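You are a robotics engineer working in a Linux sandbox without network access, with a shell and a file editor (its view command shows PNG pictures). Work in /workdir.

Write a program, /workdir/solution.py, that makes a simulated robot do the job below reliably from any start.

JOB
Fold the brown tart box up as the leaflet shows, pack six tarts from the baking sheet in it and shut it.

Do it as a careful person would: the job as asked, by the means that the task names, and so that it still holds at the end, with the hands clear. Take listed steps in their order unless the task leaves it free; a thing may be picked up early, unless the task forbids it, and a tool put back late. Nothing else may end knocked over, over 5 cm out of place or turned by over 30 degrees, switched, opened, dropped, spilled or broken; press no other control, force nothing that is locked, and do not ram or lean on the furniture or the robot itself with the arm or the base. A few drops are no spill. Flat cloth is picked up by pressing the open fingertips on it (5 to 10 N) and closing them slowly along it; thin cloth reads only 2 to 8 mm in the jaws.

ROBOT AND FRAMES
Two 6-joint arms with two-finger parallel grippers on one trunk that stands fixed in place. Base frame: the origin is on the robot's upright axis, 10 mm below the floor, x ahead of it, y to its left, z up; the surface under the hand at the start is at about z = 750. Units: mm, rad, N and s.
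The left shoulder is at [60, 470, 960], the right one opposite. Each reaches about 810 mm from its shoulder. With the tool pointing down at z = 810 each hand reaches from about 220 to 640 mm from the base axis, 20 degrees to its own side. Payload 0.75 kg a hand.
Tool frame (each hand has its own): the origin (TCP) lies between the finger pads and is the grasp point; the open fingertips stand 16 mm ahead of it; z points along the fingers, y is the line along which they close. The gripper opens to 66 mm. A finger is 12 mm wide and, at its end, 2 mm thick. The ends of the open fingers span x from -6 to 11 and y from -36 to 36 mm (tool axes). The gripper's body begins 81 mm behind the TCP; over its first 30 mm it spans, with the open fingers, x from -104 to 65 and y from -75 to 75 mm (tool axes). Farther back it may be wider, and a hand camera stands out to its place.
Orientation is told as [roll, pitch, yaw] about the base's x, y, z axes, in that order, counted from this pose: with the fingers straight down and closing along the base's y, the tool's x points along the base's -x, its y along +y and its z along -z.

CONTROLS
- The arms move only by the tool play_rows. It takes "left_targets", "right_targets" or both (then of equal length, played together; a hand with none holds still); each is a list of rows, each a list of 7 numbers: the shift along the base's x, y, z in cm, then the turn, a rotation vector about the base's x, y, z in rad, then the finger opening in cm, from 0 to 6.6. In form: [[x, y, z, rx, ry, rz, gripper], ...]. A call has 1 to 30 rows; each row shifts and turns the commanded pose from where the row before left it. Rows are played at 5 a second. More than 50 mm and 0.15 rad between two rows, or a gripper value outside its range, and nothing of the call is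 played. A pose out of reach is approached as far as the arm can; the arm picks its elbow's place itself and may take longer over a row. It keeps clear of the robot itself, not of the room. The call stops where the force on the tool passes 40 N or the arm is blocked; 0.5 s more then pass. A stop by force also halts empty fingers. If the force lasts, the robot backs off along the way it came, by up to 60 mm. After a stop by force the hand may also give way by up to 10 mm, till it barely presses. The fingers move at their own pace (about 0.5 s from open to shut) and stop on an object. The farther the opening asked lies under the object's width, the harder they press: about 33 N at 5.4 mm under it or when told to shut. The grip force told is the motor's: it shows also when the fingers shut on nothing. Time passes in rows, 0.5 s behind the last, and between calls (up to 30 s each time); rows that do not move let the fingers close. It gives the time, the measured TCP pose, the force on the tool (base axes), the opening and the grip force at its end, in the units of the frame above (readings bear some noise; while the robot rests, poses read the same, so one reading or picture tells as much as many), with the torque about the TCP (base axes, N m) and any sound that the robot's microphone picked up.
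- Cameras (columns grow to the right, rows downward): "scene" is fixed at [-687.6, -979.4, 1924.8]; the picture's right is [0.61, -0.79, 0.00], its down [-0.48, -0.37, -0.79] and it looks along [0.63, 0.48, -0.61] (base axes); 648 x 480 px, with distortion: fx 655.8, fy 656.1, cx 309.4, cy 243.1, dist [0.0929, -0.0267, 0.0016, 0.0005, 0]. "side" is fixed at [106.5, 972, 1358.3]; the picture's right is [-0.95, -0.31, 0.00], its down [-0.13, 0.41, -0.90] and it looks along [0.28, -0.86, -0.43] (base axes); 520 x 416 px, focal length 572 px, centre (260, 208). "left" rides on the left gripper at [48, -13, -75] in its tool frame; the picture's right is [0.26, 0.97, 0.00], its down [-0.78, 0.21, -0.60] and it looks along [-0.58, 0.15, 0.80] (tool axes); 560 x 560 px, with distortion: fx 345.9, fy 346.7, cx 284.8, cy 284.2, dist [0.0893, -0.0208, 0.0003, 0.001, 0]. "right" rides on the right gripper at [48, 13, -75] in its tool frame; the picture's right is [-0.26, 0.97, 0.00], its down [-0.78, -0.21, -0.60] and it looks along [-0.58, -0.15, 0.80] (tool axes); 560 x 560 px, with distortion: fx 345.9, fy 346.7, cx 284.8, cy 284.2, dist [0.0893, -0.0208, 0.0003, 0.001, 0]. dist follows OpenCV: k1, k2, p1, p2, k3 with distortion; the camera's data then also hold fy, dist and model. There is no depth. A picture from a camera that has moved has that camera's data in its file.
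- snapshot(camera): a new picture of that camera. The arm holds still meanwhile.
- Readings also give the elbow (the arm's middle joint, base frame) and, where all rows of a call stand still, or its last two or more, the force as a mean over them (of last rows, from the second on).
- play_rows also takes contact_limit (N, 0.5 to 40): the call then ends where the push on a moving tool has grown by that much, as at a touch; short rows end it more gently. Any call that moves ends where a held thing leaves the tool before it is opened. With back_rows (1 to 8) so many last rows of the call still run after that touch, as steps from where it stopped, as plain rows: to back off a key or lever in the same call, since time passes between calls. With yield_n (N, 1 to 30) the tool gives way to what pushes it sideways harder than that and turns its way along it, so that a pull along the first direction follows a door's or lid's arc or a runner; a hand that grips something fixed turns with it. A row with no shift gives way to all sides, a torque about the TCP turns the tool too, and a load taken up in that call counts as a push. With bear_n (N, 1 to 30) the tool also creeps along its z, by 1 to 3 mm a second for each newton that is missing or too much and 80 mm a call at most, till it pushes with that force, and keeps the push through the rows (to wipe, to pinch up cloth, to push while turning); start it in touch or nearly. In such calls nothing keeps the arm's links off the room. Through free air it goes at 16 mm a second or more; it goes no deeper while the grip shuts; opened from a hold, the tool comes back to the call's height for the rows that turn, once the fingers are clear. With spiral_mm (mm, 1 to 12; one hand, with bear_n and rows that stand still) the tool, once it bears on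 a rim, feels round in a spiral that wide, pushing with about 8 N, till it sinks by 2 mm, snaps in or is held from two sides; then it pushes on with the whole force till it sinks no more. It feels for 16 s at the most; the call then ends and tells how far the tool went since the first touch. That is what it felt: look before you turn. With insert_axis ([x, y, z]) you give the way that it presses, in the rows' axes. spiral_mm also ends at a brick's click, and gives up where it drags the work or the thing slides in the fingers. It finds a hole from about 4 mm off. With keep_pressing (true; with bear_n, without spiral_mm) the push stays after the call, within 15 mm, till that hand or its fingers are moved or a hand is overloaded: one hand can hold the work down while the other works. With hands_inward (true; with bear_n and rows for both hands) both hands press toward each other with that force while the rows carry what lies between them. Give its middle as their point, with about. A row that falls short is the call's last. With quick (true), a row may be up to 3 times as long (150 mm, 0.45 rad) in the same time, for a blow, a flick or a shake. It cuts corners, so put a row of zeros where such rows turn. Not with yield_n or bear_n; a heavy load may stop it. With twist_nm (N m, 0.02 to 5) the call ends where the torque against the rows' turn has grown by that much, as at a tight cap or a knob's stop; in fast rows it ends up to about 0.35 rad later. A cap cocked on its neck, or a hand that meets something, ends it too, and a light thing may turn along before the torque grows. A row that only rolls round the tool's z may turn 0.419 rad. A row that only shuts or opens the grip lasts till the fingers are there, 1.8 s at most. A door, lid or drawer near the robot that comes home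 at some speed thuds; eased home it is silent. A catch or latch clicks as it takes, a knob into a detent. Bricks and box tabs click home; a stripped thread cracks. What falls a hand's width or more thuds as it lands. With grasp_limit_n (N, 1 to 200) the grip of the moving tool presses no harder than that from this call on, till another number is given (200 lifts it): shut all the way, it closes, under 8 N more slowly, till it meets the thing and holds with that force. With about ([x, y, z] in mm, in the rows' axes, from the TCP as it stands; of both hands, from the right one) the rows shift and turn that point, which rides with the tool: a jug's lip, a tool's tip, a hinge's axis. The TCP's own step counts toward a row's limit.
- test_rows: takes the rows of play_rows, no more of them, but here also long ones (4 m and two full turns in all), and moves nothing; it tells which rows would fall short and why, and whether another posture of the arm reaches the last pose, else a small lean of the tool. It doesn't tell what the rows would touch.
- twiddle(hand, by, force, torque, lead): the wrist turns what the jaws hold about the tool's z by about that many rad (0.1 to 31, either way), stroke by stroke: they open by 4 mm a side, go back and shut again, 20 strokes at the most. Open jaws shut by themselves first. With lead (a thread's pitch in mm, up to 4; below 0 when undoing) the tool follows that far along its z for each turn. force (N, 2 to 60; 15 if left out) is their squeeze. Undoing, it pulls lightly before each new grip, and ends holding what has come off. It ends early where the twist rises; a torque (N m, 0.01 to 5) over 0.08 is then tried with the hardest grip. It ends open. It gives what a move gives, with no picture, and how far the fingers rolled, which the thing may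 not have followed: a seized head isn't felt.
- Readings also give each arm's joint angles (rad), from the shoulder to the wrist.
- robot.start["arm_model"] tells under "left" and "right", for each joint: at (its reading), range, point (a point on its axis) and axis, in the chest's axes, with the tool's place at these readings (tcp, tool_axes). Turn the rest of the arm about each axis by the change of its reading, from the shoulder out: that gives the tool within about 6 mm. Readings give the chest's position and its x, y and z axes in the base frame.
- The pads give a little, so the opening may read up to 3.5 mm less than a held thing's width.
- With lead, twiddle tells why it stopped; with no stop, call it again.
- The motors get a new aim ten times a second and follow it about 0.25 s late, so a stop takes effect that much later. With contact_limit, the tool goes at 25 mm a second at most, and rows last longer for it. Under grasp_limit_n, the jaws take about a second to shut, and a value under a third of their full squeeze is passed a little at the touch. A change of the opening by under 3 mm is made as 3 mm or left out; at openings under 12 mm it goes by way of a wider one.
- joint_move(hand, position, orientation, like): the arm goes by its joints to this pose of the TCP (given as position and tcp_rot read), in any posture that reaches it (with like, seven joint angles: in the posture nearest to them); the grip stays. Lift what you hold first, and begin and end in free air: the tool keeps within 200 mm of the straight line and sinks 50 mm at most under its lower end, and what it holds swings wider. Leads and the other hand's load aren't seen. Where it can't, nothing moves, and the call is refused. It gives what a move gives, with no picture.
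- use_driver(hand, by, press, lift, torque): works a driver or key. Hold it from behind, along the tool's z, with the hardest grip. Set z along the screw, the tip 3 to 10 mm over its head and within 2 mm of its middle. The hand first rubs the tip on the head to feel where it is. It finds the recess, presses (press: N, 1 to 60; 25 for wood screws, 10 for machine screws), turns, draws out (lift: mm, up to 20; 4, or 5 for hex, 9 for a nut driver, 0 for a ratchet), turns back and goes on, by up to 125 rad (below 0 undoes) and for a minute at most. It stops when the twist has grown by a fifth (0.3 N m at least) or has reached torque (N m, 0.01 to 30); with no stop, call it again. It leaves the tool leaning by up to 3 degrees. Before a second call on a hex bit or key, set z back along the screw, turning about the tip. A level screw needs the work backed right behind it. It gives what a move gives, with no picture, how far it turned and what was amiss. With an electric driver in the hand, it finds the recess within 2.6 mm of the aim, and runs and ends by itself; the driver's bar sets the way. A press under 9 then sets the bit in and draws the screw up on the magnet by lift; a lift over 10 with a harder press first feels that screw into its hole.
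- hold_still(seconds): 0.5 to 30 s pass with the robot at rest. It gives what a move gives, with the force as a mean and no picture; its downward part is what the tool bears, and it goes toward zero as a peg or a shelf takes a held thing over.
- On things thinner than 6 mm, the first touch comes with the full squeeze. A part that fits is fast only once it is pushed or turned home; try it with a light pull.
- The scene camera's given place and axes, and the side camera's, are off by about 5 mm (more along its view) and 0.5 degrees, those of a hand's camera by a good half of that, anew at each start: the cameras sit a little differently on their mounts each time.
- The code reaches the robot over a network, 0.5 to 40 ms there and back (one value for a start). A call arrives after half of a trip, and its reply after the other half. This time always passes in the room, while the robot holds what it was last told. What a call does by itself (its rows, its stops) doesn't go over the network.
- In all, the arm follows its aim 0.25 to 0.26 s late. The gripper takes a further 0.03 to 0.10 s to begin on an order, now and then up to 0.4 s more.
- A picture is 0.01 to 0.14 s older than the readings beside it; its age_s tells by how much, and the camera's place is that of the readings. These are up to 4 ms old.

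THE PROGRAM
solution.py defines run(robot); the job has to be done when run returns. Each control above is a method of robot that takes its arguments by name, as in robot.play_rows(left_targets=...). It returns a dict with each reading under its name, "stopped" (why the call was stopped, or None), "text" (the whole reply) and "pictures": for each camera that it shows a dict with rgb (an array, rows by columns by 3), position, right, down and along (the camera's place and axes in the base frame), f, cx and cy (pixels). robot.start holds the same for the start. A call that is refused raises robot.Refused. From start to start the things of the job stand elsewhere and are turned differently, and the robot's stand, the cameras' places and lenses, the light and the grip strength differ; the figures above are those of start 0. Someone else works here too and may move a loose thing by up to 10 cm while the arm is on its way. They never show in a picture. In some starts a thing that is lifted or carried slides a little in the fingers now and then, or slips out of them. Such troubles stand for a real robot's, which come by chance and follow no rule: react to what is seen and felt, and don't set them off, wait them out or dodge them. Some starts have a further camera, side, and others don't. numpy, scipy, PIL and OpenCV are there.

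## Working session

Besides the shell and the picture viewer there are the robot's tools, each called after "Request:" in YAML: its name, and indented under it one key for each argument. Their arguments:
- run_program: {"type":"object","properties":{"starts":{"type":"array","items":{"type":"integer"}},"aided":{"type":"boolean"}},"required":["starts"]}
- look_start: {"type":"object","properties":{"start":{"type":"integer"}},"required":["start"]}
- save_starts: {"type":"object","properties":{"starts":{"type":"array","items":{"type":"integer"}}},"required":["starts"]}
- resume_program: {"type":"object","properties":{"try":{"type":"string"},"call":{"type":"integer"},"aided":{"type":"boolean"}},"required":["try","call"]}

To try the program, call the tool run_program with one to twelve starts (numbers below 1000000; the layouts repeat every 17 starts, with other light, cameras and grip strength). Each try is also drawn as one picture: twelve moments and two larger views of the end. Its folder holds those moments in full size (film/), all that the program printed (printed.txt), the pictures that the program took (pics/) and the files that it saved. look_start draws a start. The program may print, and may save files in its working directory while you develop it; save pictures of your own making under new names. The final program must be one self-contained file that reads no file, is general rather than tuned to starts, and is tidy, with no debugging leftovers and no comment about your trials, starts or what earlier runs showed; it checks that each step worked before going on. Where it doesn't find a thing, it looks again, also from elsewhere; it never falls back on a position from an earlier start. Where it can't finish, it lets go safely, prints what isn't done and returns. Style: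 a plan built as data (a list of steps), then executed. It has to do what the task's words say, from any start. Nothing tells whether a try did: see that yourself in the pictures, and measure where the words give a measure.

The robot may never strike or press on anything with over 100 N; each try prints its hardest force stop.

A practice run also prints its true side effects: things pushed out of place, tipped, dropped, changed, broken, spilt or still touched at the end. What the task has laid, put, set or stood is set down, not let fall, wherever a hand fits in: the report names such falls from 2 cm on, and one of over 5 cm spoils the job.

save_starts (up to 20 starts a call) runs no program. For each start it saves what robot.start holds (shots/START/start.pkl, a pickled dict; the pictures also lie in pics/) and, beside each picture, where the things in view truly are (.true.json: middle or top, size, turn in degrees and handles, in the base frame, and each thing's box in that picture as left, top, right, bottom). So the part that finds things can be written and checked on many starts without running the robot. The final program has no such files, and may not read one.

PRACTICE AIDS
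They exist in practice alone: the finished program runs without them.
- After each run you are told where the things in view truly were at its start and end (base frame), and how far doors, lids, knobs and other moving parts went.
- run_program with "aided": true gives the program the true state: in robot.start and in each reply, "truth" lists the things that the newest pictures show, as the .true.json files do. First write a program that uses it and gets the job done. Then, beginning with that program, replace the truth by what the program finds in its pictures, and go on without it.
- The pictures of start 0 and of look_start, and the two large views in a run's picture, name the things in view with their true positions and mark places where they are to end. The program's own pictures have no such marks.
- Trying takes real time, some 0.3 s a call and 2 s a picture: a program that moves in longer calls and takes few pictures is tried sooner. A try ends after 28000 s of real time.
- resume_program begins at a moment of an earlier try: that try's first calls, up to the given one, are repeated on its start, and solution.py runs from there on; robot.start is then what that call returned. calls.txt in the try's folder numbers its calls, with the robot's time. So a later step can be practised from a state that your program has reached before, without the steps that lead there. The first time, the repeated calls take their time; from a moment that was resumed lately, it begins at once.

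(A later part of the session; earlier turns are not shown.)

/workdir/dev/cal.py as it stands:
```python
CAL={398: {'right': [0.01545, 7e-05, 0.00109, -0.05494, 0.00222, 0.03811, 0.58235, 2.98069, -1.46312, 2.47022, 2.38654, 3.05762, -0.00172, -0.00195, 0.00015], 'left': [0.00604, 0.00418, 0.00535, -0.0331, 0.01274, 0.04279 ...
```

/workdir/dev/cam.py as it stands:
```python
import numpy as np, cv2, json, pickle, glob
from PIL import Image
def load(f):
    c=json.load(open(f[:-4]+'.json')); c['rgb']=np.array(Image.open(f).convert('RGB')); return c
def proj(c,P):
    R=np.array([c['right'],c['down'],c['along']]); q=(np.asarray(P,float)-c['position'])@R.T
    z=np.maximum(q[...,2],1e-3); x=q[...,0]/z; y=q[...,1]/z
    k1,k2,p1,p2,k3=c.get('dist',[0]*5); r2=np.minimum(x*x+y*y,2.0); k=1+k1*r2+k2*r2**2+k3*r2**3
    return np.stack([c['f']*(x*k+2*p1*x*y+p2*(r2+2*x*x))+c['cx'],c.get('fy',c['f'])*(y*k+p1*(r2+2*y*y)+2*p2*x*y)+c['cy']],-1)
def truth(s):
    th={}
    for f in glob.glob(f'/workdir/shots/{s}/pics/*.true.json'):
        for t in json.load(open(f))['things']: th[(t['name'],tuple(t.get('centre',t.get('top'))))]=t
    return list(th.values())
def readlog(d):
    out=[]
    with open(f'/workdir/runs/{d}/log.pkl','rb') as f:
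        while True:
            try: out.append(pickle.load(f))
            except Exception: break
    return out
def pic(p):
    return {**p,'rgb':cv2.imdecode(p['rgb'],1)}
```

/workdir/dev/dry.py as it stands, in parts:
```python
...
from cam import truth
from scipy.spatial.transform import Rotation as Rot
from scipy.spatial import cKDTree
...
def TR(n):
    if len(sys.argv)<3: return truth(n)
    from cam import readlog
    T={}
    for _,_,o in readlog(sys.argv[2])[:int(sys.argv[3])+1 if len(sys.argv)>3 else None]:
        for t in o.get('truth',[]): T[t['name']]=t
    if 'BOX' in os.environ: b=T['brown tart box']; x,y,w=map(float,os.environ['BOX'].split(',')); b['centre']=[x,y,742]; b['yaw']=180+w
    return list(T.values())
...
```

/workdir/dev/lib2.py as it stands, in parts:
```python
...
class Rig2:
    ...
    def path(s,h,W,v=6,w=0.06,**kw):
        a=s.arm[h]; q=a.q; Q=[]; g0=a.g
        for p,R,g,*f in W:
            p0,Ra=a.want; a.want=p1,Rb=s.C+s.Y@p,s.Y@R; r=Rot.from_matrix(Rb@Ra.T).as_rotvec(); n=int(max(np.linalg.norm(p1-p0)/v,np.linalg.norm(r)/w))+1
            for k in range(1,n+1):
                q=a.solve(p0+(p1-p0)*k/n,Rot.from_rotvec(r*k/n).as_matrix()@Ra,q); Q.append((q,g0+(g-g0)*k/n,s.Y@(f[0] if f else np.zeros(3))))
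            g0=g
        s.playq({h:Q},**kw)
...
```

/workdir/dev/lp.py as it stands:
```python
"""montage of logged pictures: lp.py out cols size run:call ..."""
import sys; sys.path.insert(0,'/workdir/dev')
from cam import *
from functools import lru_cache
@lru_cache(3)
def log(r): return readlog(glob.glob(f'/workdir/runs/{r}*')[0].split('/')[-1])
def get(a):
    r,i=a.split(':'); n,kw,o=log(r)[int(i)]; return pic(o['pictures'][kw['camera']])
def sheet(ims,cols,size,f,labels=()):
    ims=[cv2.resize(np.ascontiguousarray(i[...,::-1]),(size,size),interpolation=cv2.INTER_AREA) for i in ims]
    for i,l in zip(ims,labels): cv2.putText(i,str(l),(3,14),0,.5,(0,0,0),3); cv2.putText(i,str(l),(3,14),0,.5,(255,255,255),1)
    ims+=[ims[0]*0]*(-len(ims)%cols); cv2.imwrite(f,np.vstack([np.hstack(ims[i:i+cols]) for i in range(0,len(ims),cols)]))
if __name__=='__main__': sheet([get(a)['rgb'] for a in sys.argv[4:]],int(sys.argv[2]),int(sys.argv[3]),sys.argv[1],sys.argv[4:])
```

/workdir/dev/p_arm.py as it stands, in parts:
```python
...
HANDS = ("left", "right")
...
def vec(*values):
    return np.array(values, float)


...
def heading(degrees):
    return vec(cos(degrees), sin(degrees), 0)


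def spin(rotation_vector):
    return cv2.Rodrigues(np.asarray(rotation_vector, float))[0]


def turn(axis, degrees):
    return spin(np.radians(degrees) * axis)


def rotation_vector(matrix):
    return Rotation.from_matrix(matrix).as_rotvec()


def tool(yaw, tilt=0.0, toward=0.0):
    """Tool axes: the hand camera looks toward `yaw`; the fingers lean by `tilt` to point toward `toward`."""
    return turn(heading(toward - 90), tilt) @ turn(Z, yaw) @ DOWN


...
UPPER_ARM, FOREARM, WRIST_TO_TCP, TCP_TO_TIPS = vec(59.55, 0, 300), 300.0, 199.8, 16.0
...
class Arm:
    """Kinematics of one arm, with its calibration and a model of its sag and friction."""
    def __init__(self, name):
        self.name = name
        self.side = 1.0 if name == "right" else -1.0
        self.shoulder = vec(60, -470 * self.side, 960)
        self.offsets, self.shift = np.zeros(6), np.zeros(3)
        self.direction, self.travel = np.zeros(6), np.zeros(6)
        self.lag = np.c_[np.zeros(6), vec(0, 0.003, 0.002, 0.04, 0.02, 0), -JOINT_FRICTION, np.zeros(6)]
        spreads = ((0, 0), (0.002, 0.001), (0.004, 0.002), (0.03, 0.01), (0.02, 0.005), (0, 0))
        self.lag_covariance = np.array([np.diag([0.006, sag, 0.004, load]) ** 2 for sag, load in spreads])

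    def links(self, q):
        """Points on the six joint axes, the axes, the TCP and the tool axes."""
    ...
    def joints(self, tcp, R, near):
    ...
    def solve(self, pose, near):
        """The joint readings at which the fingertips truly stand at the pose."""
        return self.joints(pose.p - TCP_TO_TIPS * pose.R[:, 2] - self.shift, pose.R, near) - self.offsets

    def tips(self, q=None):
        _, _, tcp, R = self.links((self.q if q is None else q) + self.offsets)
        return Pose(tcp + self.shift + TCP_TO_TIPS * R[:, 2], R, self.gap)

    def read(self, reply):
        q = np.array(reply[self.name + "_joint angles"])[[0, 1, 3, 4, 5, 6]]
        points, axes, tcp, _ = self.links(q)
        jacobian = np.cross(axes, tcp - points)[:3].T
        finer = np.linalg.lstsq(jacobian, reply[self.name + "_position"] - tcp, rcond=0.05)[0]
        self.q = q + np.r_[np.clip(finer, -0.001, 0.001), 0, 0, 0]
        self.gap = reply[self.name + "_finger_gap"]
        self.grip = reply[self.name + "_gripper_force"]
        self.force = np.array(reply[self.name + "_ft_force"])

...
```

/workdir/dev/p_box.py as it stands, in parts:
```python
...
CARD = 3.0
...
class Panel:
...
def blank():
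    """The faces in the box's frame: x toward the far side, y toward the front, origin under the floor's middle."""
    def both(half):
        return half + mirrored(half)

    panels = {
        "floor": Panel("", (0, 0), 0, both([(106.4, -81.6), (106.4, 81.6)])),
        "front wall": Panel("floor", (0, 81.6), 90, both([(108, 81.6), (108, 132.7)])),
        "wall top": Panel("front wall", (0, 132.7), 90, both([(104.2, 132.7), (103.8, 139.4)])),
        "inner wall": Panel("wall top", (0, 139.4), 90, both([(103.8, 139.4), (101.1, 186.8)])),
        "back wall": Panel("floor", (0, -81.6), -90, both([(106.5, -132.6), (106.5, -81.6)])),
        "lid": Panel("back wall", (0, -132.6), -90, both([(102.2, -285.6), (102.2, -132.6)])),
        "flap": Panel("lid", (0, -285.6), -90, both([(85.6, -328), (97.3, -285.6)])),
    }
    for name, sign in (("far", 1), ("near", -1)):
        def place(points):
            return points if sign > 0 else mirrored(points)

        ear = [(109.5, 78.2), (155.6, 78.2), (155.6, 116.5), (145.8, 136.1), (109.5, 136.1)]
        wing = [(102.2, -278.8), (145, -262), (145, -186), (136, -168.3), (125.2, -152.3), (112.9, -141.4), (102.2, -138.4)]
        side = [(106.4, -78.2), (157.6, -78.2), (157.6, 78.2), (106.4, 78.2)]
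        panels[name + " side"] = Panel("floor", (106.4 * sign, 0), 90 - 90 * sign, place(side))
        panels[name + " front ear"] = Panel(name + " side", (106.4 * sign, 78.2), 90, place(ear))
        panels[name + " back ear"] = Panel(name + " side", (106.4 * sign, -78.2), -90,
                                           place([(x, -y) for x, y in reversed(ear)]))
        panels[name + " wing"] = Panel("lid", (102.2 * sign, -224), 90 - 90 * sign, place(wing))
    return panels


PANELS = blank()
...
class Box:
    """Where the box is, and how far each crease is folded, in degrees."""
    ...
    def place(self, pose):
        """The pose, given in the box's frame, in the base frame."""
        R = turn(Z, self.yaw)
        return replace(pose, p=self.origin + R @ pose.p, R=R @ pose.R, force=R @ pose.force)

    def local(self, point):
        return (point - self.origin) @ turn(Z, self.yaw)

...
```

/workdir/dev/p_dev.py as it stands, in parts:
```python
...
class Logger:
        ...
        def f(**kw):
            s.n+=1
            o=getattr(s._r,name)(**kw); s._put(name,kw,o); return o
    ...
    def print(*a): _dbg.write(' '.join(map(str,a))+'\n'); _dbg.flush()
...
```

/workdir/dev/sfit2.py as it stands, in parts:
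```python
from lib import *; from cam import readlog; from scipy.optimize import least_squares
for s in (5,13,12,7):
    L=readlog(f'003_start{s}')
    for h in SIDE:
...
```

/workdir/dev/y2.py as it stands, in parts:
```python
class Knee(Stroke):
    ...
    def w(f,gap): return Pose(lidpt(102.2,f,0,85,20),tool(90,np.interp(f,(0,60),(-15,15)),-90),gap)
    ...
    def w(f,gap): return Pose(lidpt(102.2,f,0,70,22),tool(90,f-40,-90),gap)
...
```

View /tmp/m.jpg

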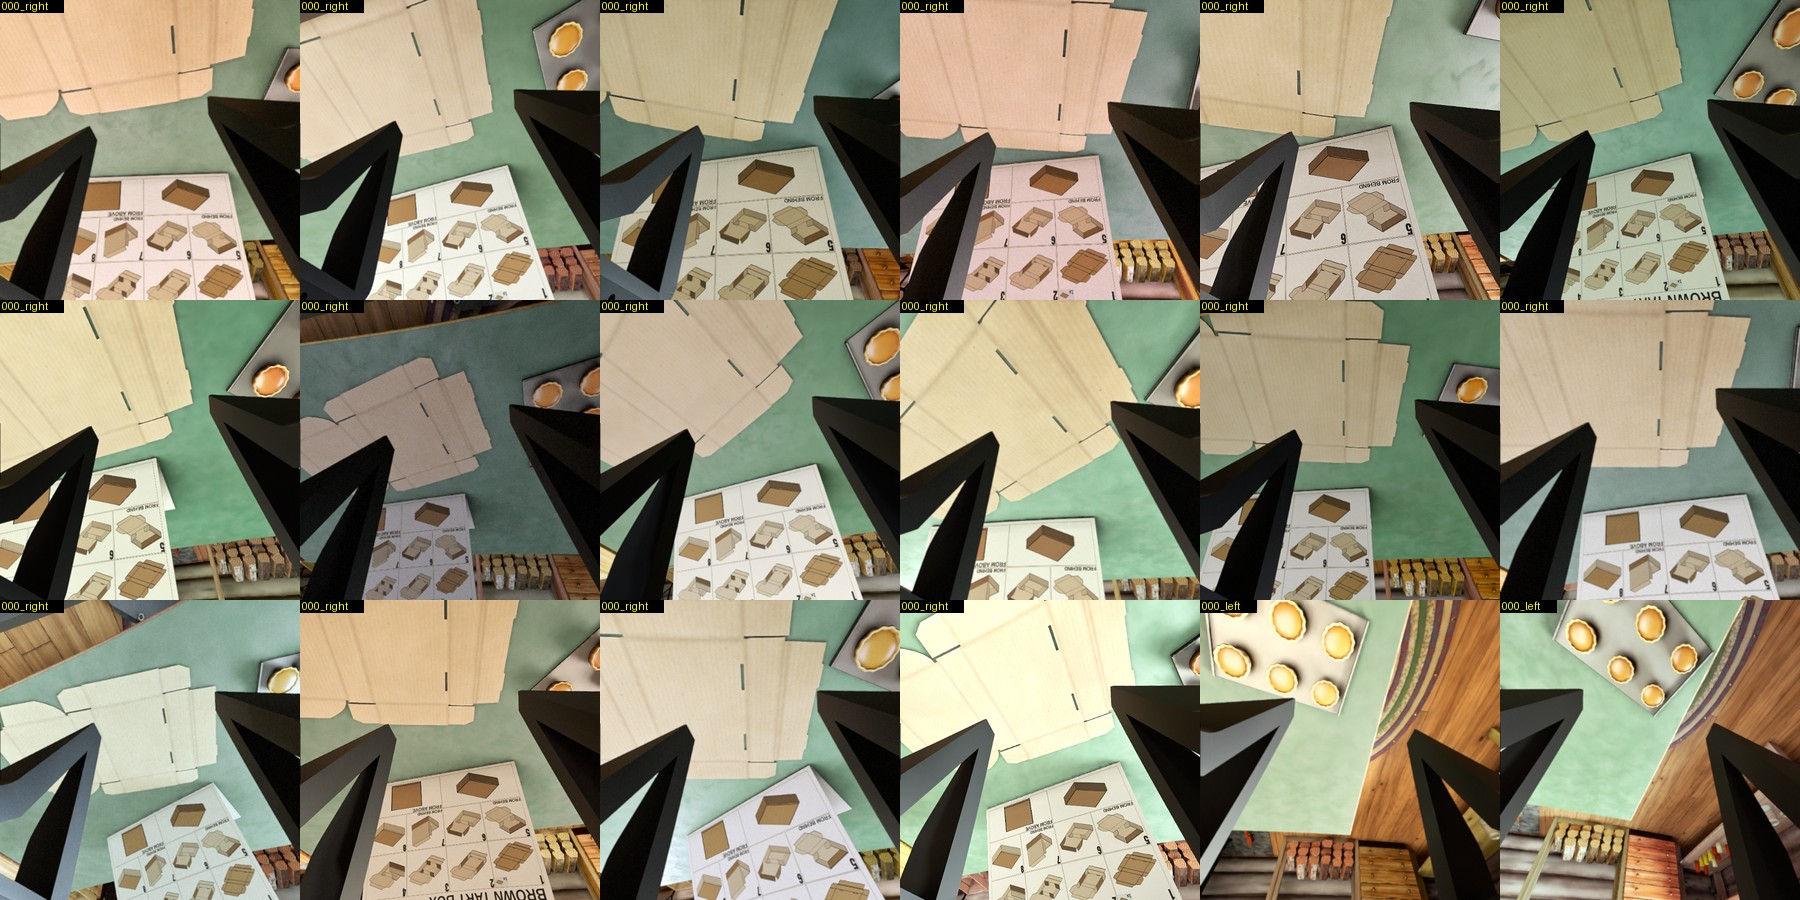

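```bash
cd /workdir && mkdir -p src && cp dev/p_arm.py src/a_arm.py && cp dev/p_box.py src/b_box.py && python3 - <<'E'
s=open('src/a_arm.py').read()
s=s.replace('''        self.offsets, self.shift = np.zeros(6), np.zeros(3)
''','''        self.errors = np.zeros(15)
        self.offsets, self.shift = self.errors[:6], self.errors[6:9]
        self.mount = vec(47.7, 13.4 * self.side, -75.3), turn(Z, 15 * self.side) @ turn(Y, -36.9) @ turn(Z, 90)
''')
s=s.replace('''    def read(self, reply):''','''    def camera(self, q, errors=None):
        """The hand camera's true place and axes, given the errors of the joints, the shoulder and the mount."""
        errors = self.errors if errors is None else errors
        _, _, tcp, R = self.links(q + errors[:6])
        return tcp + errors[6:9] + R @ (self.mount[0] + errors[9:12]), R @ spin(errors[12:]) @ self.mount[1]

    def find_mount(self, picture):
        _, _, tcp, R = self.links(self.q)
        self.mount = (picture["position"] - tcp) @ R, R.T @ camera_axes(picture)

    def read(self, reply):''')
s=s.replace('''        self.mount = vec(47.7, 13.4 * self.side, -75.3), turn(Z, 15 * self.side) @ turn(Y, -36.9) @ turn(Z, 90)
''','')
s=s.replace('''def tool(yaw''','''def unit(vectors):
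    return vectors / np.linalg.norm(vectors, axis=-1, keepdims=True)


def camera_axes(picture):
    return Rotation.from_matrix(np.c_[picture["right"], picture["down"], picture["along"]]).as_matrix()


def tool(yaw''')
open('src/a_arm.py','w').write(s)
E
cat > src/c_see.py <<'E'


# ---------------------------------------------------------------- seeing

def finger(gap, side, length=60, step=12):
    """Corners of one finger, a wedge, in tool axes from the point between the fingertips."""
    return np.array([(x * (6 + 0.3 * s), side * (gap / 2 + y), -s) for s in np.arange(0, length + 1, step)
                     for x in (-1, 1) for y in (0.1 * s, 2.5 + 0.38 * s)])


def rim_samples(step=4.0):
    """Points along the faces' outlines: the face's number, the point, the outline's direction there."""
    samples = []
    for number, panel in enumerate(PANELS.values()):
        for a, b in zip(np.array(panel.outline), np.roll(panel.outline, -1, 0)):
            samples += [(number, *(a + unit(b - a) * d), 0, *unit(b - a), 0)
                        for d in np.arange(2.5, np.linalg.norm(b - a) - 2, step)]
    samples = np.array(samples)
    samples[(samples[:, 2] > 186) & (abs(abs(samples[:, 1]) - TAB_MIDDLE) < TAB_WIDTH / 2), 2] += CARD
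    return samples[:, 0].astype(int), samples[:, 1:4], samples[:, 4:]


def hangs_on(name, other):
    return name == other or bool(PANELS[name].parent) and hangs_on(PANELS[name].parent, other)


TAB_MIDDLE, TAB_WIDTH = 58.7, 33.5
RIM_FACE, RIM_POINT, RIM_DIRECTION = rim_samples()
CREASES = list(PANELS)[1:]
MOVED_BY = np.array([[hangs_on(name, crease) for crease in CREASES] for name in PANELS])


@dataclass
class Edges:
    """Outline points in view: their face, whether the picture has an edge there, how many pixels out it lies, and
    how that changes with a shift and a turn of the box and with each crease."""
    face: np.ndarray
    found: np.ndarray
    offset: np.ndarray
    slope: np.ndarray
    trust: np.ndarray

    def weights(self, scale):
        return self.found * self.trust / (1 + (self.offset / scale) ** 2) ** 2

    def agreeing(self, tolerance=1.5):
        return self.found & (np.abs(self.offset) < tolerance)


class View:
    """A picture of a hand camera."""

    def __init__(self, picture, arm):
        self.lens, self.arm = picture, arm
        R = camera_axes(picture) @ arm.mount[1].T
        self.q = arm.joints(picture["position"] - R @ arm.mount[0], R, arm.q)
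        self.rgb = cv2.GaussianBlur(np.asarray(picture["rgb"], np.float32), (0, 0), 0.8)
        self.warmth, self.brightness = self.rgb @ np.float32([1, -0.7, -0.3]), self.rgb.mean(2)
        self.hidden = np.zeros(self.warmth.shape, np.float32)
        self.eye, self.axes = arm.mount
        for side in (-1, 1):
            hull = cv2.convexHull(self.project(finger(arm.gap, side) + TCP_TO_TIPS * Z).astype(np.int32))
            cv2.fillConvexPoly(self.hidden, hull, 1)
            cv2.polylines(self.hidden, [hull], True, 1, 40)
        self.eye, self.axes = arm.camera(self.q)

    def project(self, points):
        seen = (points - self.eye) @ self.axes
        x, y = np.clip(np.moveaxis(seen[..., :2], -1, 0) / np.maximum(seen[..., 2], 1), -3, 3)
        k1, k2, p1, p2, _ = self.lens["dist"]
        r2 = np.minimum(x * x + y * y, 2)
        radial = 1 + k1 * r2 + k2 * r2 ** 2
        return np.stack([self.lens["cx"] + self.lens["f"] * (x * radial + 2 * p1 * x * y + p2 * (r2 + 2 * x * x)),
                         self.lens["cy"] + self.lens["fy"] * (y * radial + p1 * (r2 + 2 * y * y) + 2 * p2 * x * y)], -1)

    def sample(self, points, *images):
        """Whether a grid of points is in view, and what the images hold there."""
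        pixels = self.project(points).astype(np.float32)
        hidden, *values = [cv2.remap(image, pixels, None, cv2.INTER_LINEAR, borderValue=1)
                           for image in (self.hidden, *images)]
        return (hidden == 0, *values)

    def edges(self, box, reach):
        """Look for the box's outline up to `reach` pixels from where it should be."""
        frames = box.frames()
        R, t = (np.array(part)[RIM_FACE] for part in zip(*frames.values()))
        points, along = (R @ RIM_POINT[..., None])[..., 0] + t, (R @ RIM_DIRECTION[..., None])[..., 0]
        across = unit(np.cross(along, points - self.eye))
        across *= np.sign((across * np.cross(along, R[:, :, 2])).sum(1))[:, None]
        points += CARD * R[:, :, 2] * ((across * R[:, :, 2]).sum(1) > 0)[:, None]
        behind = box.card_behind(self.eye, points + 3 * across)
        use = (behind > 6) & self.sample(points[None])[0][0]
        use[0] = True
        face, points, across, free = RIM_FACE[use], points[use], across[use], np.isinf(behind[use])
        pixel = 1 / np.maximum(np.linalg.norm(self.project(points + across) - self.project(points), axis=1), 0.1)
        steps = np.arange(-reach - 2, reach + 2.1, 0.5)
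        seen, warmth, brightness = self.sample(points[:, None] + (pixel[:, None] * steps)[..., None] * across[:, None],
                                               self.warmth, self.brightness)
        strength = np.where(free[:, None], (warmth[:, :-6] - warmth[:, 6:]) / 10,
                            np.abs(np.log((brightness[:, 1:-5] + 20) / (brightness[:, 5:-1] + 20))) / 0.06)
        steps, strength = steps[3:-3], strength * (seen[:, :-6] & seen[:, 6:])
        best = (strength * (1 - 0.4 * (steps / reach) ** 2))[:, 1:-1].argmax(1) + 1
        before, peak, after = np.take_along_axis(strength, best[:, None] + [-1, 0, 1], 1).T
        offset = steps[best] + 0.25 * np.clip((after - before) / np.maximum(2 * peak - before - after, 1e-6), -1, 1)
        pivots, hinges = box.hinges(frames)
        folding = np.radians((np.cross(hinges, points[:, None] - pivots) * across[:, None]).sum(2)) * MOVED_BY[face]
        slope = np.c_[across, np.radians(np.cross(points - box.origin, across)), folding] / pixel[:, None]
        return Edges(face, peak >= np.maximum(1, np.maximum(before, after)), offset, slope, np.where(free, 1, 0.4))

    def align(self, box, reaches):
        """Move the camera till the box fits the picture."""
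        for reach in reaches:
            edges = self.edges(box, reach)
            step = robust_step([edges], np.arange(6), vec(20, 20, 20, 3, 3, 3), np.zeros(6), reach)
            back = spin(-np.radians(step[3:]))
            self.eye, self.axes = box.origin + back @ (self.eye - box.origin - step[:3]), back @ self.axes
        return edges


def robust_step(all_edges, columns, spreads, so_far, reach):
    """The change that lays the outline on the edges found, paying little heed to strays."""
    step = np.zeros(len(columns))
    for scale in np.maximum(reach * vec(2, 1, 0.6, 0.4, 0.3), 1):
        stiffness, pull = np.diag(spreads ** -2.0), -so_far / spreads ** 2
        for edges in all_edges:
            slope = edges.slope[:, columns]
            weighted = slope.T * replace(edges, offset=edges.offset - slope @ step).weights(scale) / scale ** 2
            stiffness, pull = stiffness + weighted @ slope, pull + weighted @ edges.offset
        step = np.linalg.solve(stiffness, pull)
    return step


def fit_box(box, views, spreads, reaches):
    """Refine the box's place and its folds; `spreads` tells by how many degrees each crease may be off."""
    columns = [0, 1, 5] + [6 + CREASES.index(name) for name in spreads]
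    change, fitted = np.zeros(len(columns)), box
    for reach in reaches:
        change += robust_step([view.edges(fitted, reach) for view in views], columns,
                              vec(30, 30, 8, *spreads.values()), change, reach)
        folds = {name: box.angles[name] + by for name, by in zip(spreads, change[3:])}
        fitted = Box(box.origin + vec(*change[:2], 0), box.yaw + change[2], {**box.angles, **folds})
    return fitted


def agreement(box, views, crease=None, tolerance=1.5):
    """How much of the outline, or of the part beyond a crease, the pictures bear out, and how much is in view."""
    good = total = 0
    for view in views:
        edges = view.edges(box, tolerance + 1)
        trust = edges.trust * (MOVED_BY[edges.face, CREASES.index(crease)] if crease else 1)
        good, total = good + trust @ edges.agreeing(tolerance), total + trust.sum()
    return good, total


def merit(box, views, crease=None, tolerance=1.5):
    good, total = agreement(box, views, crease, tolerance)
    return good - 0.4 * total


def table_grid(level, cell):
    x, y = np.meshgrid(np.arange(-100, 950, cell), np.arange(-950, 700, cell), indexing="ij")
    return np.stack([x, y, np.full(x.shape, level)], -1)


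def likely_places(box, view, cell=6, count=5):
    """Places of the box, anywhere on the table, at which its shape matches the warm part of the picture."""
    grid = table_grid(box.origin[2], cell)
    seen, warmth = view.sample(grid, cv2.GaussianBlur(view.warmth, (0, 0), 2))
    seen = seen.astype(np.float32)
    around = cv2.GaussianBlur(warmth * seen, (0, 0), 3) / (cv2.GaussianBlur(seen, (0, 0), 3) + 1e-3)
    contrast, places = np.tanh((warmth - around) / 5) * seen, []
    for yaw in range(-180, 180, 5):
        shape = np.zeros((141, 141), np.float32)
        for corners in replace(box, yaw=yaw).corners().values():
            shadow = view.eye + (corners - view.eye) * ((box.origin[2] - view.eye[2]) / (corners - view.eye)[:, 2:])
            cv2.fillConvexPoly(shape, np.round((shadow - box.origin)[:, 1::-1] / cell + 70).astype(np.int32), 1)
        match = cv2.filter2D(contrast, -1, shape - cv2.GaussianBlur(shape, (0, 0), 3), borderType=cv2.BORDER_CONSTANT)
        places.append((match.max(), Box(grid[np.unravel_index(match.argmax(), match.shape)], yaw, box.angles)))
    peaks = [place for k, place in enumerate(places) if place[0] >= max(places[k - 1][0], places[k - 71][0])]
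    return [place for _, place in sorted(peaks, key=lambda place: -place[0])[:count]]
E
python3 - <<'E'
s=open('/workdir/src/b_box.py').read()
s+='''
    def hinges(self, frames):
        """A point on each crease, and its axis."""
        hinges = [(frames[panel.parent], panel) for panel in PANELS.values() if panel.parent]
        return (np.array([t + R @ vec(*panel.crease, CARD / 2) for (R, t), panel in hinges]),
                np.array([R @ heading(panel.outward - 90) for (R, _), panel in hinges]))

    def corners(self):
        return {name: t + np.array(PANELS[name].outline) @ R[:, :2].T for name, (R, t) in self.frames().items()}

    def card_behind(self, eye, points):
        """How far beyond each point the line of sight first meets card."""
        nearest = np.full(len(points), np.inf)
        for name, (R, t) in self.frames().items():
            start, way = (eye - t) @ R, (points - eye) @ R
            corners = np.array(PANELS[name].outline)
            normals = (np.roll(corners, -1, 0) - corners) @ [[0, -1], [1, 0]]
            for level in (0, CARD):
                share = (level - start[2]) / way[:, 2]
                inside = (normals @ (start[:2] + share[:, None] * way[:, :2]).T
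                          <= (normals * corners).sum(1)[:, None]).all(0)
                nearest = np.where(inside & (share > 0), np.minimum(nearest, share), nearest)
        return (nearest - 1) * np.linalg.norm(points - eye, axis=1)
'''
open('/workdir/src/b_box.py','w').write(s)
E
cat > dev/S.py <<'E'
"""loads src/*.py into this module for offline tests"""
import sys,glob,time; sys.path.insert(0,'/workdir/dev')
for _f in sorted(glob.glob('/workdir/src/[a-y]_*.py')): exec(compile(open(_f).read(),_f,'exec'))
from lp import *
np.set_printoptions(precision=2,suppress=True,linewidth=200)
def short(n):
    if not n.startswith('brown'): return n
    return n[15:].replace('left','far').replace('right','near').replace('lid ','') or 'floor'
def abbr(k): return {'front wall':'c1','wall top':'c2','inner wall':'c3','back wall':'c4'}.get(k) or (''.join(w[0] for w in k.split()).upper() if ' ' in k else k)
def true_box(T,z):
    b=T['floor']; box=Box(vec(*b['centre'][:2],z),b['yaw']%360-180)
    for k in PANELS: box.angles[k]=T.get(k,{}).get('now',0.0)
    return box
def draw(v,box,reach=2.5):
    im=np.ascontiguousarray(v.lens['rgb']).copy(); im[v.hidden>0]=im[v.hidden>0]*.7+(0,0,70)
    for c in box.corners().values():
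        P=np.concatenate([np.linspace(a,b,8) for a,b in zip(c,np.roll(c,-1,0))]); cv2.polylines(im,[(v.project(P)*16).astype(np.int32)],True,(255,0,255),1,cv2.LINE_AA,4)
    return im
E
cat > /tmp/t1.py <<'E'
from S import *
from cal import CAL
rng=np.random.default_rng(0); ims=[];lab=[]
st=pickle.load(open('/workdir/shots/5/start.pkl','rb')); arms={h:Arm(h) for h in HANDS}
for h,a in arms.items(): a.read(st); a.find_mount(st['pictures'][h]); a.errors[:]=CAL[398][h]
for r in sys.argv[1:]:
    T={}
    for i,(n,kw,o) in enumerate(log(r)):
        for t in o.get('truth',[]): T[short(t['name'])]=t
        if n!='snapshot':
            for a in arms.values(): a.read(o)
        elif kw['camera'] in HANDS:
            a=arms[kw['camera']]
            if a.tips().p[2]<860: continue
            v=View(pic(o['pictures'][a.name]),a); B=true_box(T,739); fresh={short(t['name']) for t in o['truth']}
            b=Box(B.origin+vec(*rng.normal(0,4,2),0),B.yaw+rng.normal(0,1.5),{k:x+rng.normal(0,4)*(x>5) for k,x in B.angles.items()})
            t0=time.time(); f=fit_box(b,[v],{k:6 for k in CREASES if B.angles[k]>5},(20,12,6,3,3)); t0=time.time()-t0
            print(r,i,(f.origin-B.origin)[:2].round(1),round(f.yaw-B.yaw,1),np.round(agreement(f,[v])),' '.join(f'{abbr(k)}={B.angles[k]:.0f}{f.angles[k]-B.angles[k]:+.0f}(%.0f/%.0f)'%agreement(f,[v],k) for k in CREASES if B.angles[k]>5 and agreement(f,[v],k)[1]>2),round(t0,2))
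            ims.append(draw(v,f)); lab.append(f'{r}:{i}')
sheet(ims[::max(1,len(ims)//6)][:6],3,500,'/tmp/m.jpg',lab[::max(1,len(ims)//6)])
E
cd dev && PYTHONPATH=. python3 /tmp/t1.py 023 036 042 043 052
```

```text
Traceback (most recent call last):
  File "/tmp/t1.py", line 1, in <module>
    from S import *
  File "/workdir/dev/S.py", line 3, in <module>
    for _f in sorted(glob.glob('/workdir/src/[a-y]_*.py')): exec(compile(open(_f).read(),_f,'exec'))
                                                            ~~~~^^^^^^^^^^^^^^^^^^^^^^^^^^^^^^^^^^^^
  File "/workdir/src/a_arm.py", line 4, in <module>
    import cv2
ModuleNotFoundError: No module named 'cv2'
```

View /tmp/m.jpg

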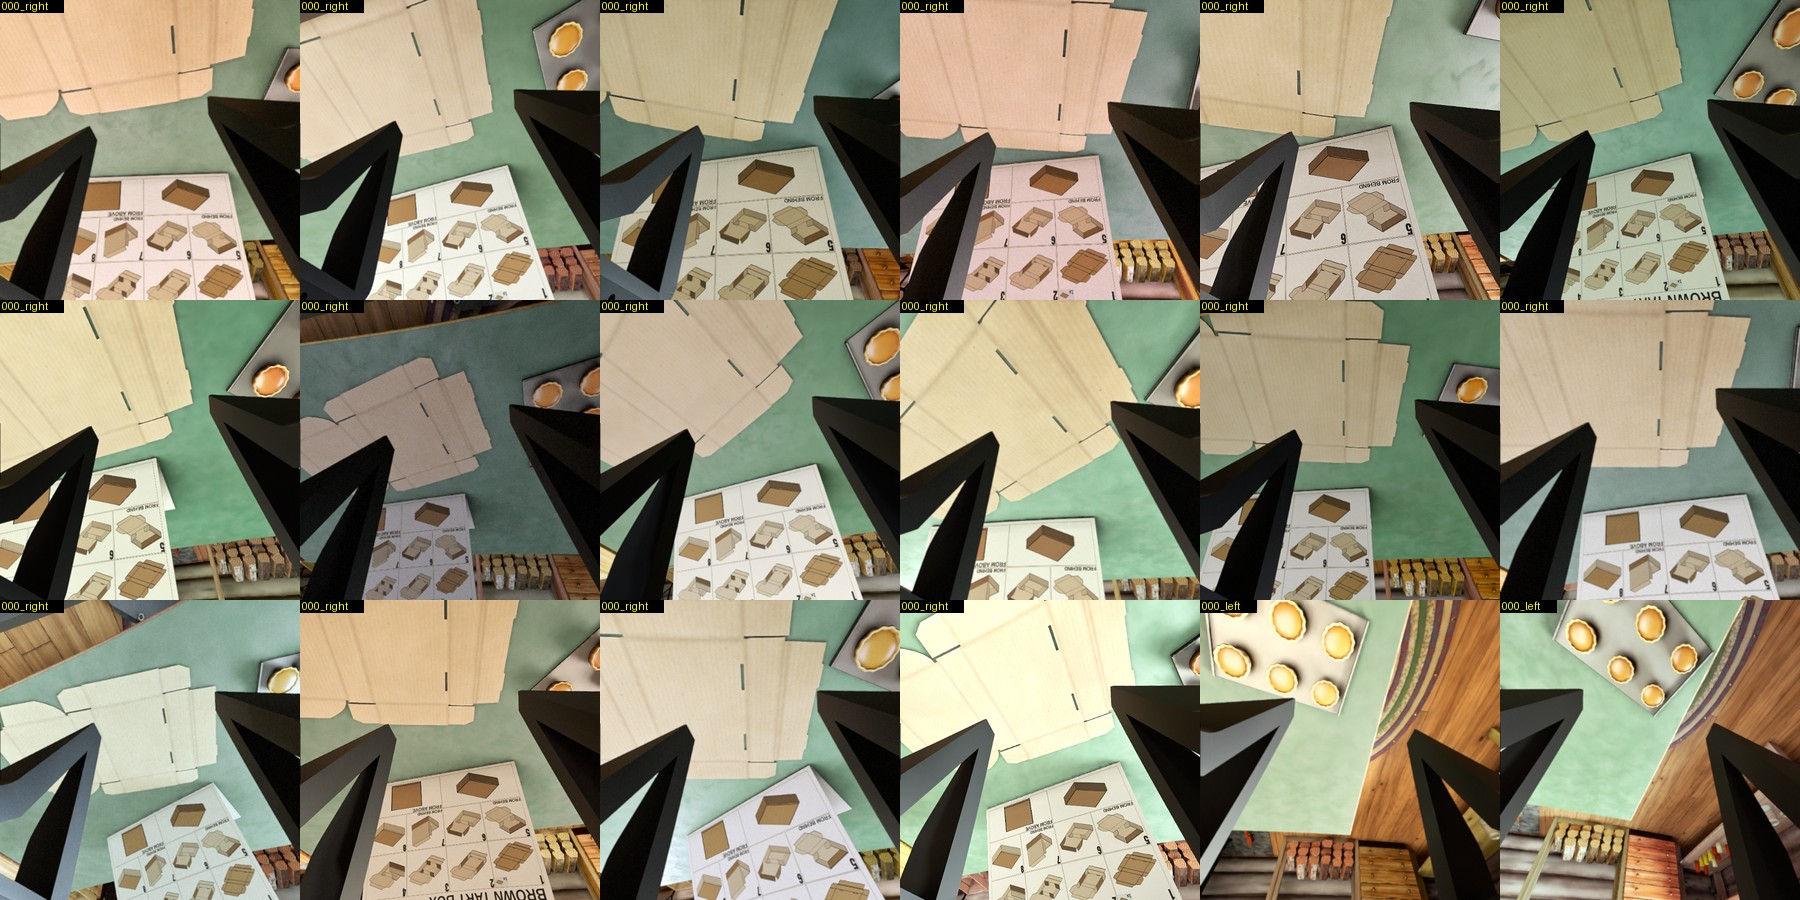

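```bash
cd /workdir/dev && mv /tmp/t1.py t1.py && python3 t1.py 023 036 042 043 052
```

```text
023 8 [-0.7  3.2] -0.3 [ 61. 102.] NS=18-2(24/55) 0.02
023 29 [-1.9 -1.1] 0.4 [109. 226.] NS=67+1(55/94) NW=24+3(32/42) 0.02
023 45 [ 0.3 -0.2] 0.1 [112. 181.] FW=20+4(38/41) 0.02
023 62 [-1.4 -0.5] 0.3 [66. 70.] flap=20-2(45/48) FW=68+2(19/20) 0.02
023 79 [1.7 3.5] 0.0 [89. 97.] NS=66-3(10/13) 0.02
023 88 [0.3 4.3] 0.4 [75. 93.]  0.02
036 8 [ 6.9 -2. ] -0.8 [ 92. 221.] flap=67+2(6/17) FS=87+7(43/117) FW=68+6(25/36) 0.02
036 15 [0.7 2.8] -0.2 [55. 88.] FS=75+0(25/47) FFE=79+5(8/18) 0.02
036 17 [-1.1  1.9] -0.3 [104. 182.] NS=82-1(48/86) 0.03
036 24 [1.  2.9] -0.2 [ 76. 159.] FS=75-3(26/42) FFE=78+3(10/23) NS=71-11(5/51) NFE=86+10(3/15) 0.02
036 26 [0.3 1.3] -0.2 [52. 65.] FS=75+0(47/60) 0.02
036 33 [-0.3 -1.1] 0.1 [53. 76.] FS=72+1(17/28) FBE=81+1(11/18) FW=68+1(25/34) 0.02
036 35 [-0.6 -0.6] 0.2 [127. 178.] flap=67+1(49/62) FW=68-3(4/4) NS=71+1(28/55) NW=71+0(34/41) 0.02
036 42 [ 1.6 -0.3] -0.4 [ 89. 142.] FS=72+1(34/42) FBE=81+1(17/23) FW=68+1(20/21) NS=75-2(17/30) NBE=81-0(11/14) NW=71+1(8/23) 0.02
036 44 [0.9 2.4] -0.0 [ 78. 105.] FS=72+1(20/29) FFE=78+1(7/9) NS=75-1(11/16) 0.02
036 52 [-1.   2.5] -0.3 [67. 95.] FS=85-0(33/50) FFE=78+1(9/21) NS=75-10(2/3) NFE=85+2(2/3) 0.02
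036 83 [0.3 1.6] 0.4 [47. 73.] c2=11+4(12/16) c3=90-3(12/16) FS=78+0(29/50) FFE=79+4(9/19) 0.02
036 99 [-1.3  2.4] -0.6 [ 90. 149.] c1=37-1(57/102) c2=10+1(57/102) c3=87+2(22/59) FS=78-2(22/31) FFE=79+2(6/8) NS=75+1(10/16) 0.03
042 8 [-0.5  2.6] -0.1 [67. 96.] FS=85-0(33/50) FFE=78+1(9/21) NS=75+3(4/5) NFE=85-1(4/5) 0.02
042 58 [ 0.9 -0. ] 0.3 [ 72. 100.] c2=83-5(36/47) c3=22+5(17/26) FS=85+0(29/45) FFE=79-0(10/15) 0.02
043 12 [1.3 0.3] 0.4 [39. 68.] c2=83-4(0/16) c3=22+0(0/16) FS=85+1(34/45) FFE=79-1(10/15) 0.02
043 28 [-1.4 -0. ] -0.2 [114. 140.] c1=38-1(82/97) c2=75+3(82/97) c3=19-2(42/55) FS=82-1(21/26) FFE=79-0(4/5) NS=76+1(10/17) 0.02
043 36 [-0.7  1.6] -0.3 [120. 185.] c1=38+0(89/139) c2=75+4(89/97) c3=19-5(53/55) FS=82-2(22/29) FFE=79+4(2/8) NS=83+0(9/17) 0.02
043 44 [0.9 1.8] 0.4 [ 79. 136.] c1=37+2(45/88) c2=75-3(31/67) c3=19+4(31/49) FS=87+1(33/45) FFE=82+3(10/13) NS=83+1(2/3) 0.02
043 52 [ 0.3 -1.7] 0.2 [224. 375.] c1=86-0(80/100) c2=70+1(17/25) c3=19-3(16/24) flap=67-2(38/52) FS=85+0(9/15) NS=84-0(42/98) NFE=96+0(1/12) NBE=81+1(12/22) NW=71-1(2/4) 0.03
043 76 [-0.2 -1.1] 0.4 [286. 459.] c1=89-1(71/97) c2=94-4(13/25) c3=66-4(6/12) flap=67-6(38/49) FS=90-1(4/22) FFE=90-9(3/10) NS=90-1(48/77) NFE=90+0(3/4) NBE=81+0(10/14) NW=71+0(33/62) 0.03
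043 81 [ -0.  -16.5] -0.2 [231. 472.] c1=51-11(59/138) c2=77+1(42/73) c3=36+3(6/20) flap=67-20(39/52) FS=87-16(3/16) FFE=85+2(1/4) NS=86-2(26/84) NFE=86+0(2/5) NBE=81-3(1/17) NW=71+0(16/27) 0.03
043 82 [-0.1  1.5] -0.7 [53. 78.] c1=51+2(35/53) c2=77+3(20/35) c3=36-2(5/18) FS=87-0(17/25) FBE=81-3(5/6) 0.02
052 12 [5.3 0.5] 0.3 [ 89. 117.] c1=90+0(57/66) c2=83-4(30/33) FS=90+6(17/35) FBE=81+8(0/3) NS=89-6(15/16) 0.02
052 20 [0.9 0. ] -0.6 [182. 274.] c1=90-7(81/119) c2=83-13(49/77) c3=96+3(34/43) FS=90+1(59/94) FBE=81+2(12/19) FW=67+0(32/40) 0.03
052 29 [-0.8 -0. ] -0.3 [220. 409.] c1=90-4(118/174) c2=83-17(71/111) c3=96+6(49/62) FS=90+4(1/20) NS=90-1(54/117) NBE=80-1(14/20) NW=71+0(21/40) 0.03
052 38 [ 0.6 -2. ] -0.5 [48. 60.] flap=67+2(21/21) FW=96+1(15/24) 0.02
052 43 [1.1 1.4] -0.5 [ 86. 133.] c1=90-2(16/23) c2=84-3(8/11) FS=90+0(49/69) FBE=81-2(13/19) FW=96+1(10/24) 0.02
052 48 [-0.6 -1.7] 0.5 [137. 301.] c1=90-3(15/42) c2=84+1(8/21) FS=90-0(39/56) FBE=94-2(11/19) FW=96+1(11/18) NS=90-3(17/69) NBE=80+1(7/17) NW=96-2(18/25) 0.03
052 63 [3.9 1.3] -1.1 [ 85. 185.] c1=90-5(17/35) c2=87-4(8/12) c3=93+2(1/3) FS=90+4(38/71) FFE=90+5(7/9) FBE=94-1(6/13) FW=90-6(9/19) NS=90-2(6/6) NBE=95-4(6/6) 0.02
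052 91 [-0.5 -0.2] -0.3 [160. 380.] c1=89+2(96/176) c2=89+5(67/99) c3=91+4(48/72) c4=91+1(2/89) lid=48+4(2/66) flap=55+0(2/43) FS=90-2(9/18) FFE=90+8(3/10) NS=90-2(9/41) NFE=90-6(4/28) 0.03
052 92 [ 11.  -15.6] -0.3 [ 91. 178.] c4=91+5(44/90) lid=48+3(0/30) FS=90-3(0/30) FBE=94-2(0/11) FW=90+3(0/15) NS=90+10(3/10) NBE=92-4(3/10) 0.02
052 94 [-0.4 -0.8] -0.6 [160. 329.] c1=89-8(90/196) c2=89+7(66/118) c3=91+1(53/74) c4=91-4(2/3) lid=48-4(2/3) flap=55+6(2/3) FS=90-0(15/28) FFE=90+3(0/7) NS=90-2(9/46) NFE=90-4(5/29) NBE=92+4(2/4) 0.03
052 95 [ 20.1 -16.5] -0.5 [ 81. 150.] c4=91+2(43/96) lid=48-4(0/34) FS=90+5(0/4) FBE=94-1(0/3) FW=90+4(0/16) 0.02
```

View /tmp/m.jpg

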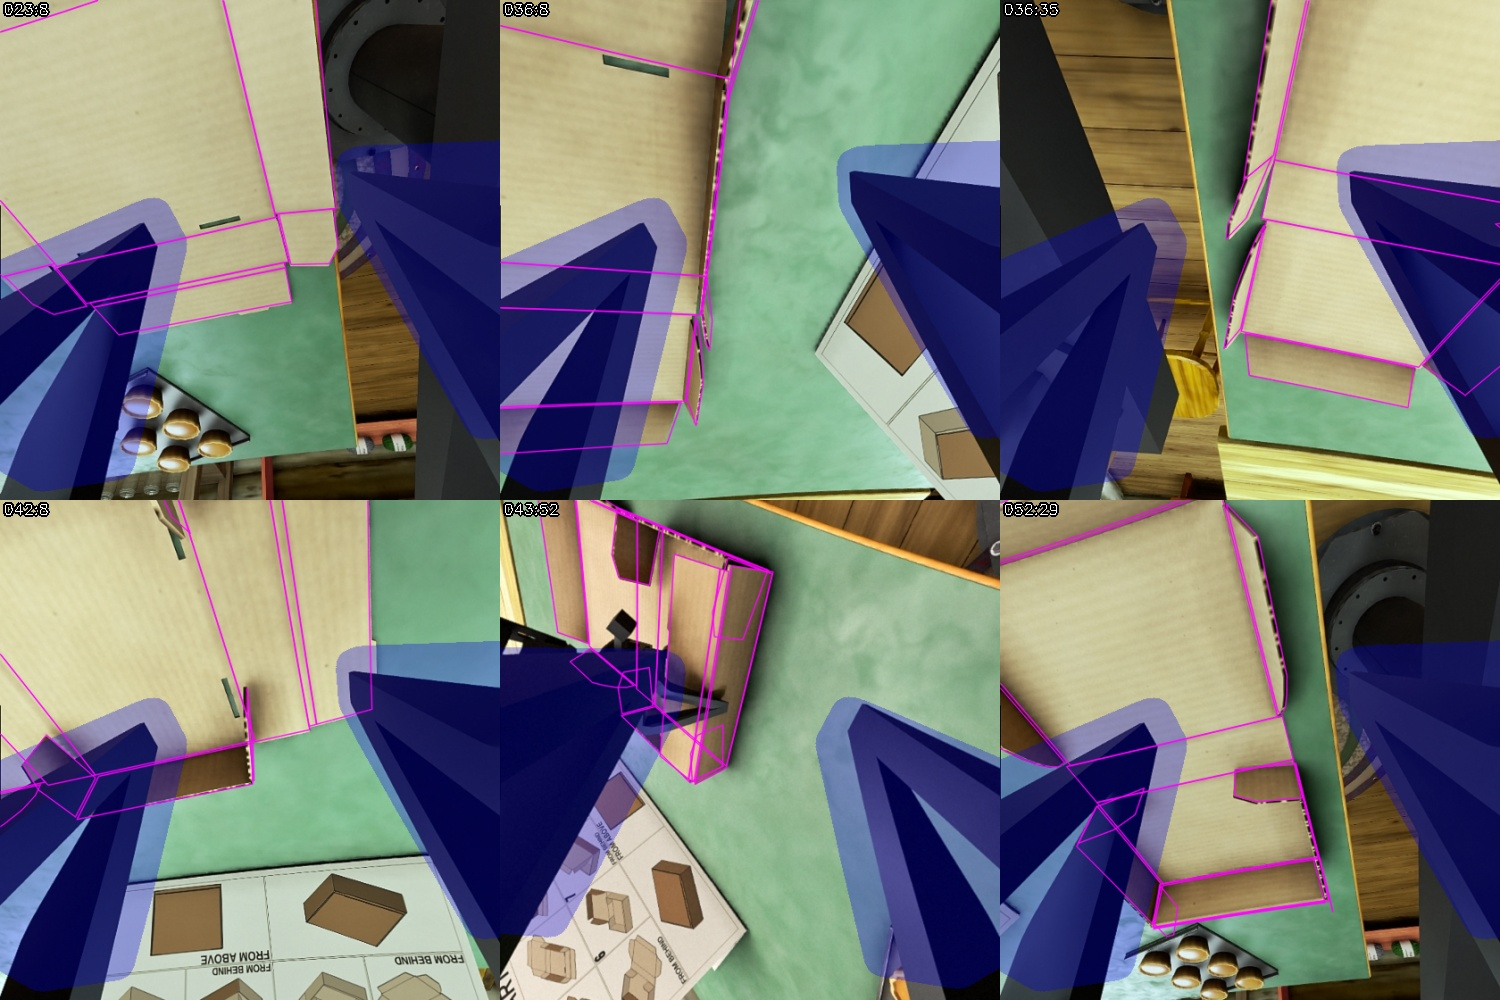

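```bash
cd /workdir && python3 - <<'E'
s=open('src/c_see.py').read()
s=s.replace('''def finger(gap, side, length=60, step=12):''','''def finger(gap, side, length=72, step=12):''').replace("x * (6 + 0.3 * s), side","x * (6 + 0.33 * s), side")
s=s.replace('''        behind = box.card_behind(self.eye, points + 3 * across)
''','''        behind = np.minimum(*(box.card_behind(self.eye, points + out * across) for out in (2.5, 6)))
''')
s+='''

@dataclass
class Sighting:
    """A camera's place and axes in the frame of the flat blank, and the weight of that finding."""
    view: View
    eye: np.ndarray
    axes: np.ndarray
    weight: np.ndarray

    def misfit(self, errors, origin, yaw):
        eye, axes = self.view.arm.camera(self.view.q, errors)
        R = axes @ self.axes.T
        return self.weight @ np.r_[eye - R @ self.eye - origin, np.degrees(rotation_vector(R @ turn(Z, -yaw)))]


def sight_blank(view, box):
    """The sighting that the picture gives, or None if the blank's outline does not fit well."""
    view.eye, view.axes = view.arm.camera(view.q)
    edges = view.align(box, (40, 30, 20, 10, 5, 3, 3))
    good = edges.agreeing(1)
    if good.sum() < max(70, 0.55 * len(good)):
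        return None
    slope = edges.slope[good, :6]
    covariance = np.linalg.inv(slope.T @ slope + 1e-4 * np.eye(6)) + np.diag([0.5] * 3 + [0.06] * 3) ** 2
    return Sighting(view, box.local(view.eye), turn(Z, -box.yaw) @ view.axes,
                    np.linalg.inv(np.linalg.cholesky(covariance)))


def calibrate(arms, box, sightings):
    """Fit both arms' errors and the blank's place to the sightings; give the blank and each sighting's misfit."""
    spreads = np.r_[np.tile([0.015, 0.01, 0.01, 0.05, 0.03, 0.05] + [3] * 6 + [0.005] * 3, 2), 50, 50, 50, 20]

    def unpack(scaled):
        values = scaled * spreads
        return dict(zip(HANDS, (values[:15], values[15:30]))), box.origin + values[30:33], box.yaw + values[33]

    def misfits(scaled):
        errors, origin, yaw = unpack(scaled)
        return np.array([each.misfit(errors[each.view.arm.name], origin, yaw) for each in sightings])

    guess = np.r_[np.concatenate([arms[name].errors for name in HANDS]), 0, 0, 0, 0] / spreads
    best = least_squares(lambda scaled: np.r_[misfits(scaled).ravel(), scaled], guess, loss="soft_l1", f_scale=2,
                         ftol=1e-4, max_nfev=40).x
    errors, origin, yaw = unpack(best)
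    for name in HANDS:
        arms[name].errors[:] = errors[name]
    return Box(origin, yaw), np.linalg.norm(misfits(best), axis=1)
'''
open('src/c_see.py','w').write(s)
s=open('src/a_arm.py').read()
s=s.replace("from scipy.spatial.transform import Rotation","from scipy.optimize import least_squares\nfrom scipy.spatial.distance import cdist\nfrom scipy.spatial.transform import Rotation").replace("import re\n","import copy\nimport itertools\nimport re\n")
open('src/a_arm.py','w').write(s)
E
cat > dev/t2.py <<'E'
from S import *
from cal import CAL
for s,key in ((5,398),(13,447),(12,403),(7,359)):
    L=readlog(f'003_start{s}'); st=L[0][2]; arms={h:Arm(h) for h in HANDS}
    for h,a in arms.items(): a.read(st); a.find_mount(st['pictures'][h])
    T={short(t['name']):t for t in st['truth']}; B=true_box(T,T['floor']['foot_top_z'][0]); box=None; S_=[]; t0=time.time(); miss=0
    for i,(n,kw,o) in enumerate(L):
        if n!='snapshot':
            for a in arms.values(): a.read(o)
            continue
        a=arms[kw['camera']]; v=View(pic(o['pictures'][a.name]),a)
        if box is None:
            for c in likely_places(Box(vec(350,-200,745),0),v):
                g=sight_blank(v,c); print(c.origin,c.yaw,g is not None,agreement(c,[v]))
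                if g and not box: box=c
        g=sight_blank(v,box)
        if not g: miss+=1; continue
        S_.append(g)
        if len(S_)<4 or len(S_)%10==0: box,m=calibrate(arms,box,S_)
    box,m=calibrate(arms,box,S_)
    print(s,len(S_),miss,box.origin-B.origin,round(box.yaw-B.yaw,2),m.round(1),time.time()-t0)
    for h in HANDS: print((arms[h].errors-CAL[key][h])*np.r_[[1000]*6,[1]*6,[1000]*3])
E
cd dev; python3 t2.py
```

```text
[ 410. -122.  745.] 0 False (np.float64(67.0), np.float64(74.4))
[ 398. -266.  745.] -180 False (np.float64(38.0), np.float64(74.4))
[ 362. -302.  745.] -85 False (np.float64(35.0), np.float64(75.4))
[ 224. -308.  745.] 90 False (np.float64(42.0), np.float64(76.4))
[ 278. -176.  745.] 45 False (np.float64(7.0), np.float64(87.4))Traceback (most recent call last):
  File "/workdir/dev/t2.py", line 16, in <module>
    g=sight_blank(v,box)
  File "/workdir/src/c_see.py", line 200, in sight_blank
    edges = view.align(box, (40, 30, 20, 10, 5, 3, 3))
  File "/workdir/src/c_see.py", line 113, in align
    edges = self.edges(box, reach)
  File "/workdir/src/c_see.py", line 85, in edges
    frames = box.frames()
             ^^^^^^^^^^
AttributeError: 'NoneType' object has no attribute 'frames'
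```

```bash
cd /workdir/dev; sed -i 's/^        g=sight_blank(v,box)/        g=box and sight_blank(v,box)/; s/print(c.origin,c.yaw,g is not None,agreement(c,\[v\]))/print(c.yaw,g is not None,np.round(agreement(c,[v])),end="; ")/' t2.py; python3 t2.py
```

```text
0 False [67. 74.]; -180 False [38. 74.]; -85 False [35. 75.]; 90 False [42. 76.]; 45 False [ 7. 87.]; 5 True [118. 136.]; 90 False [ 62. 229.]; -175 False [ 51. 122.]; -85 False [ 35. 111.]; 145 False [ 61. 359.]; Traceback (most recent call last):
  File "/workdir/dev/t2.py", line 11, in <module>
    a=arms[kw['camera']]; v=View(pic(o['pictures'][a.name]),a)
      ~~~~^^^^^^^^^^^^^^
KeyError: 'scene'
```

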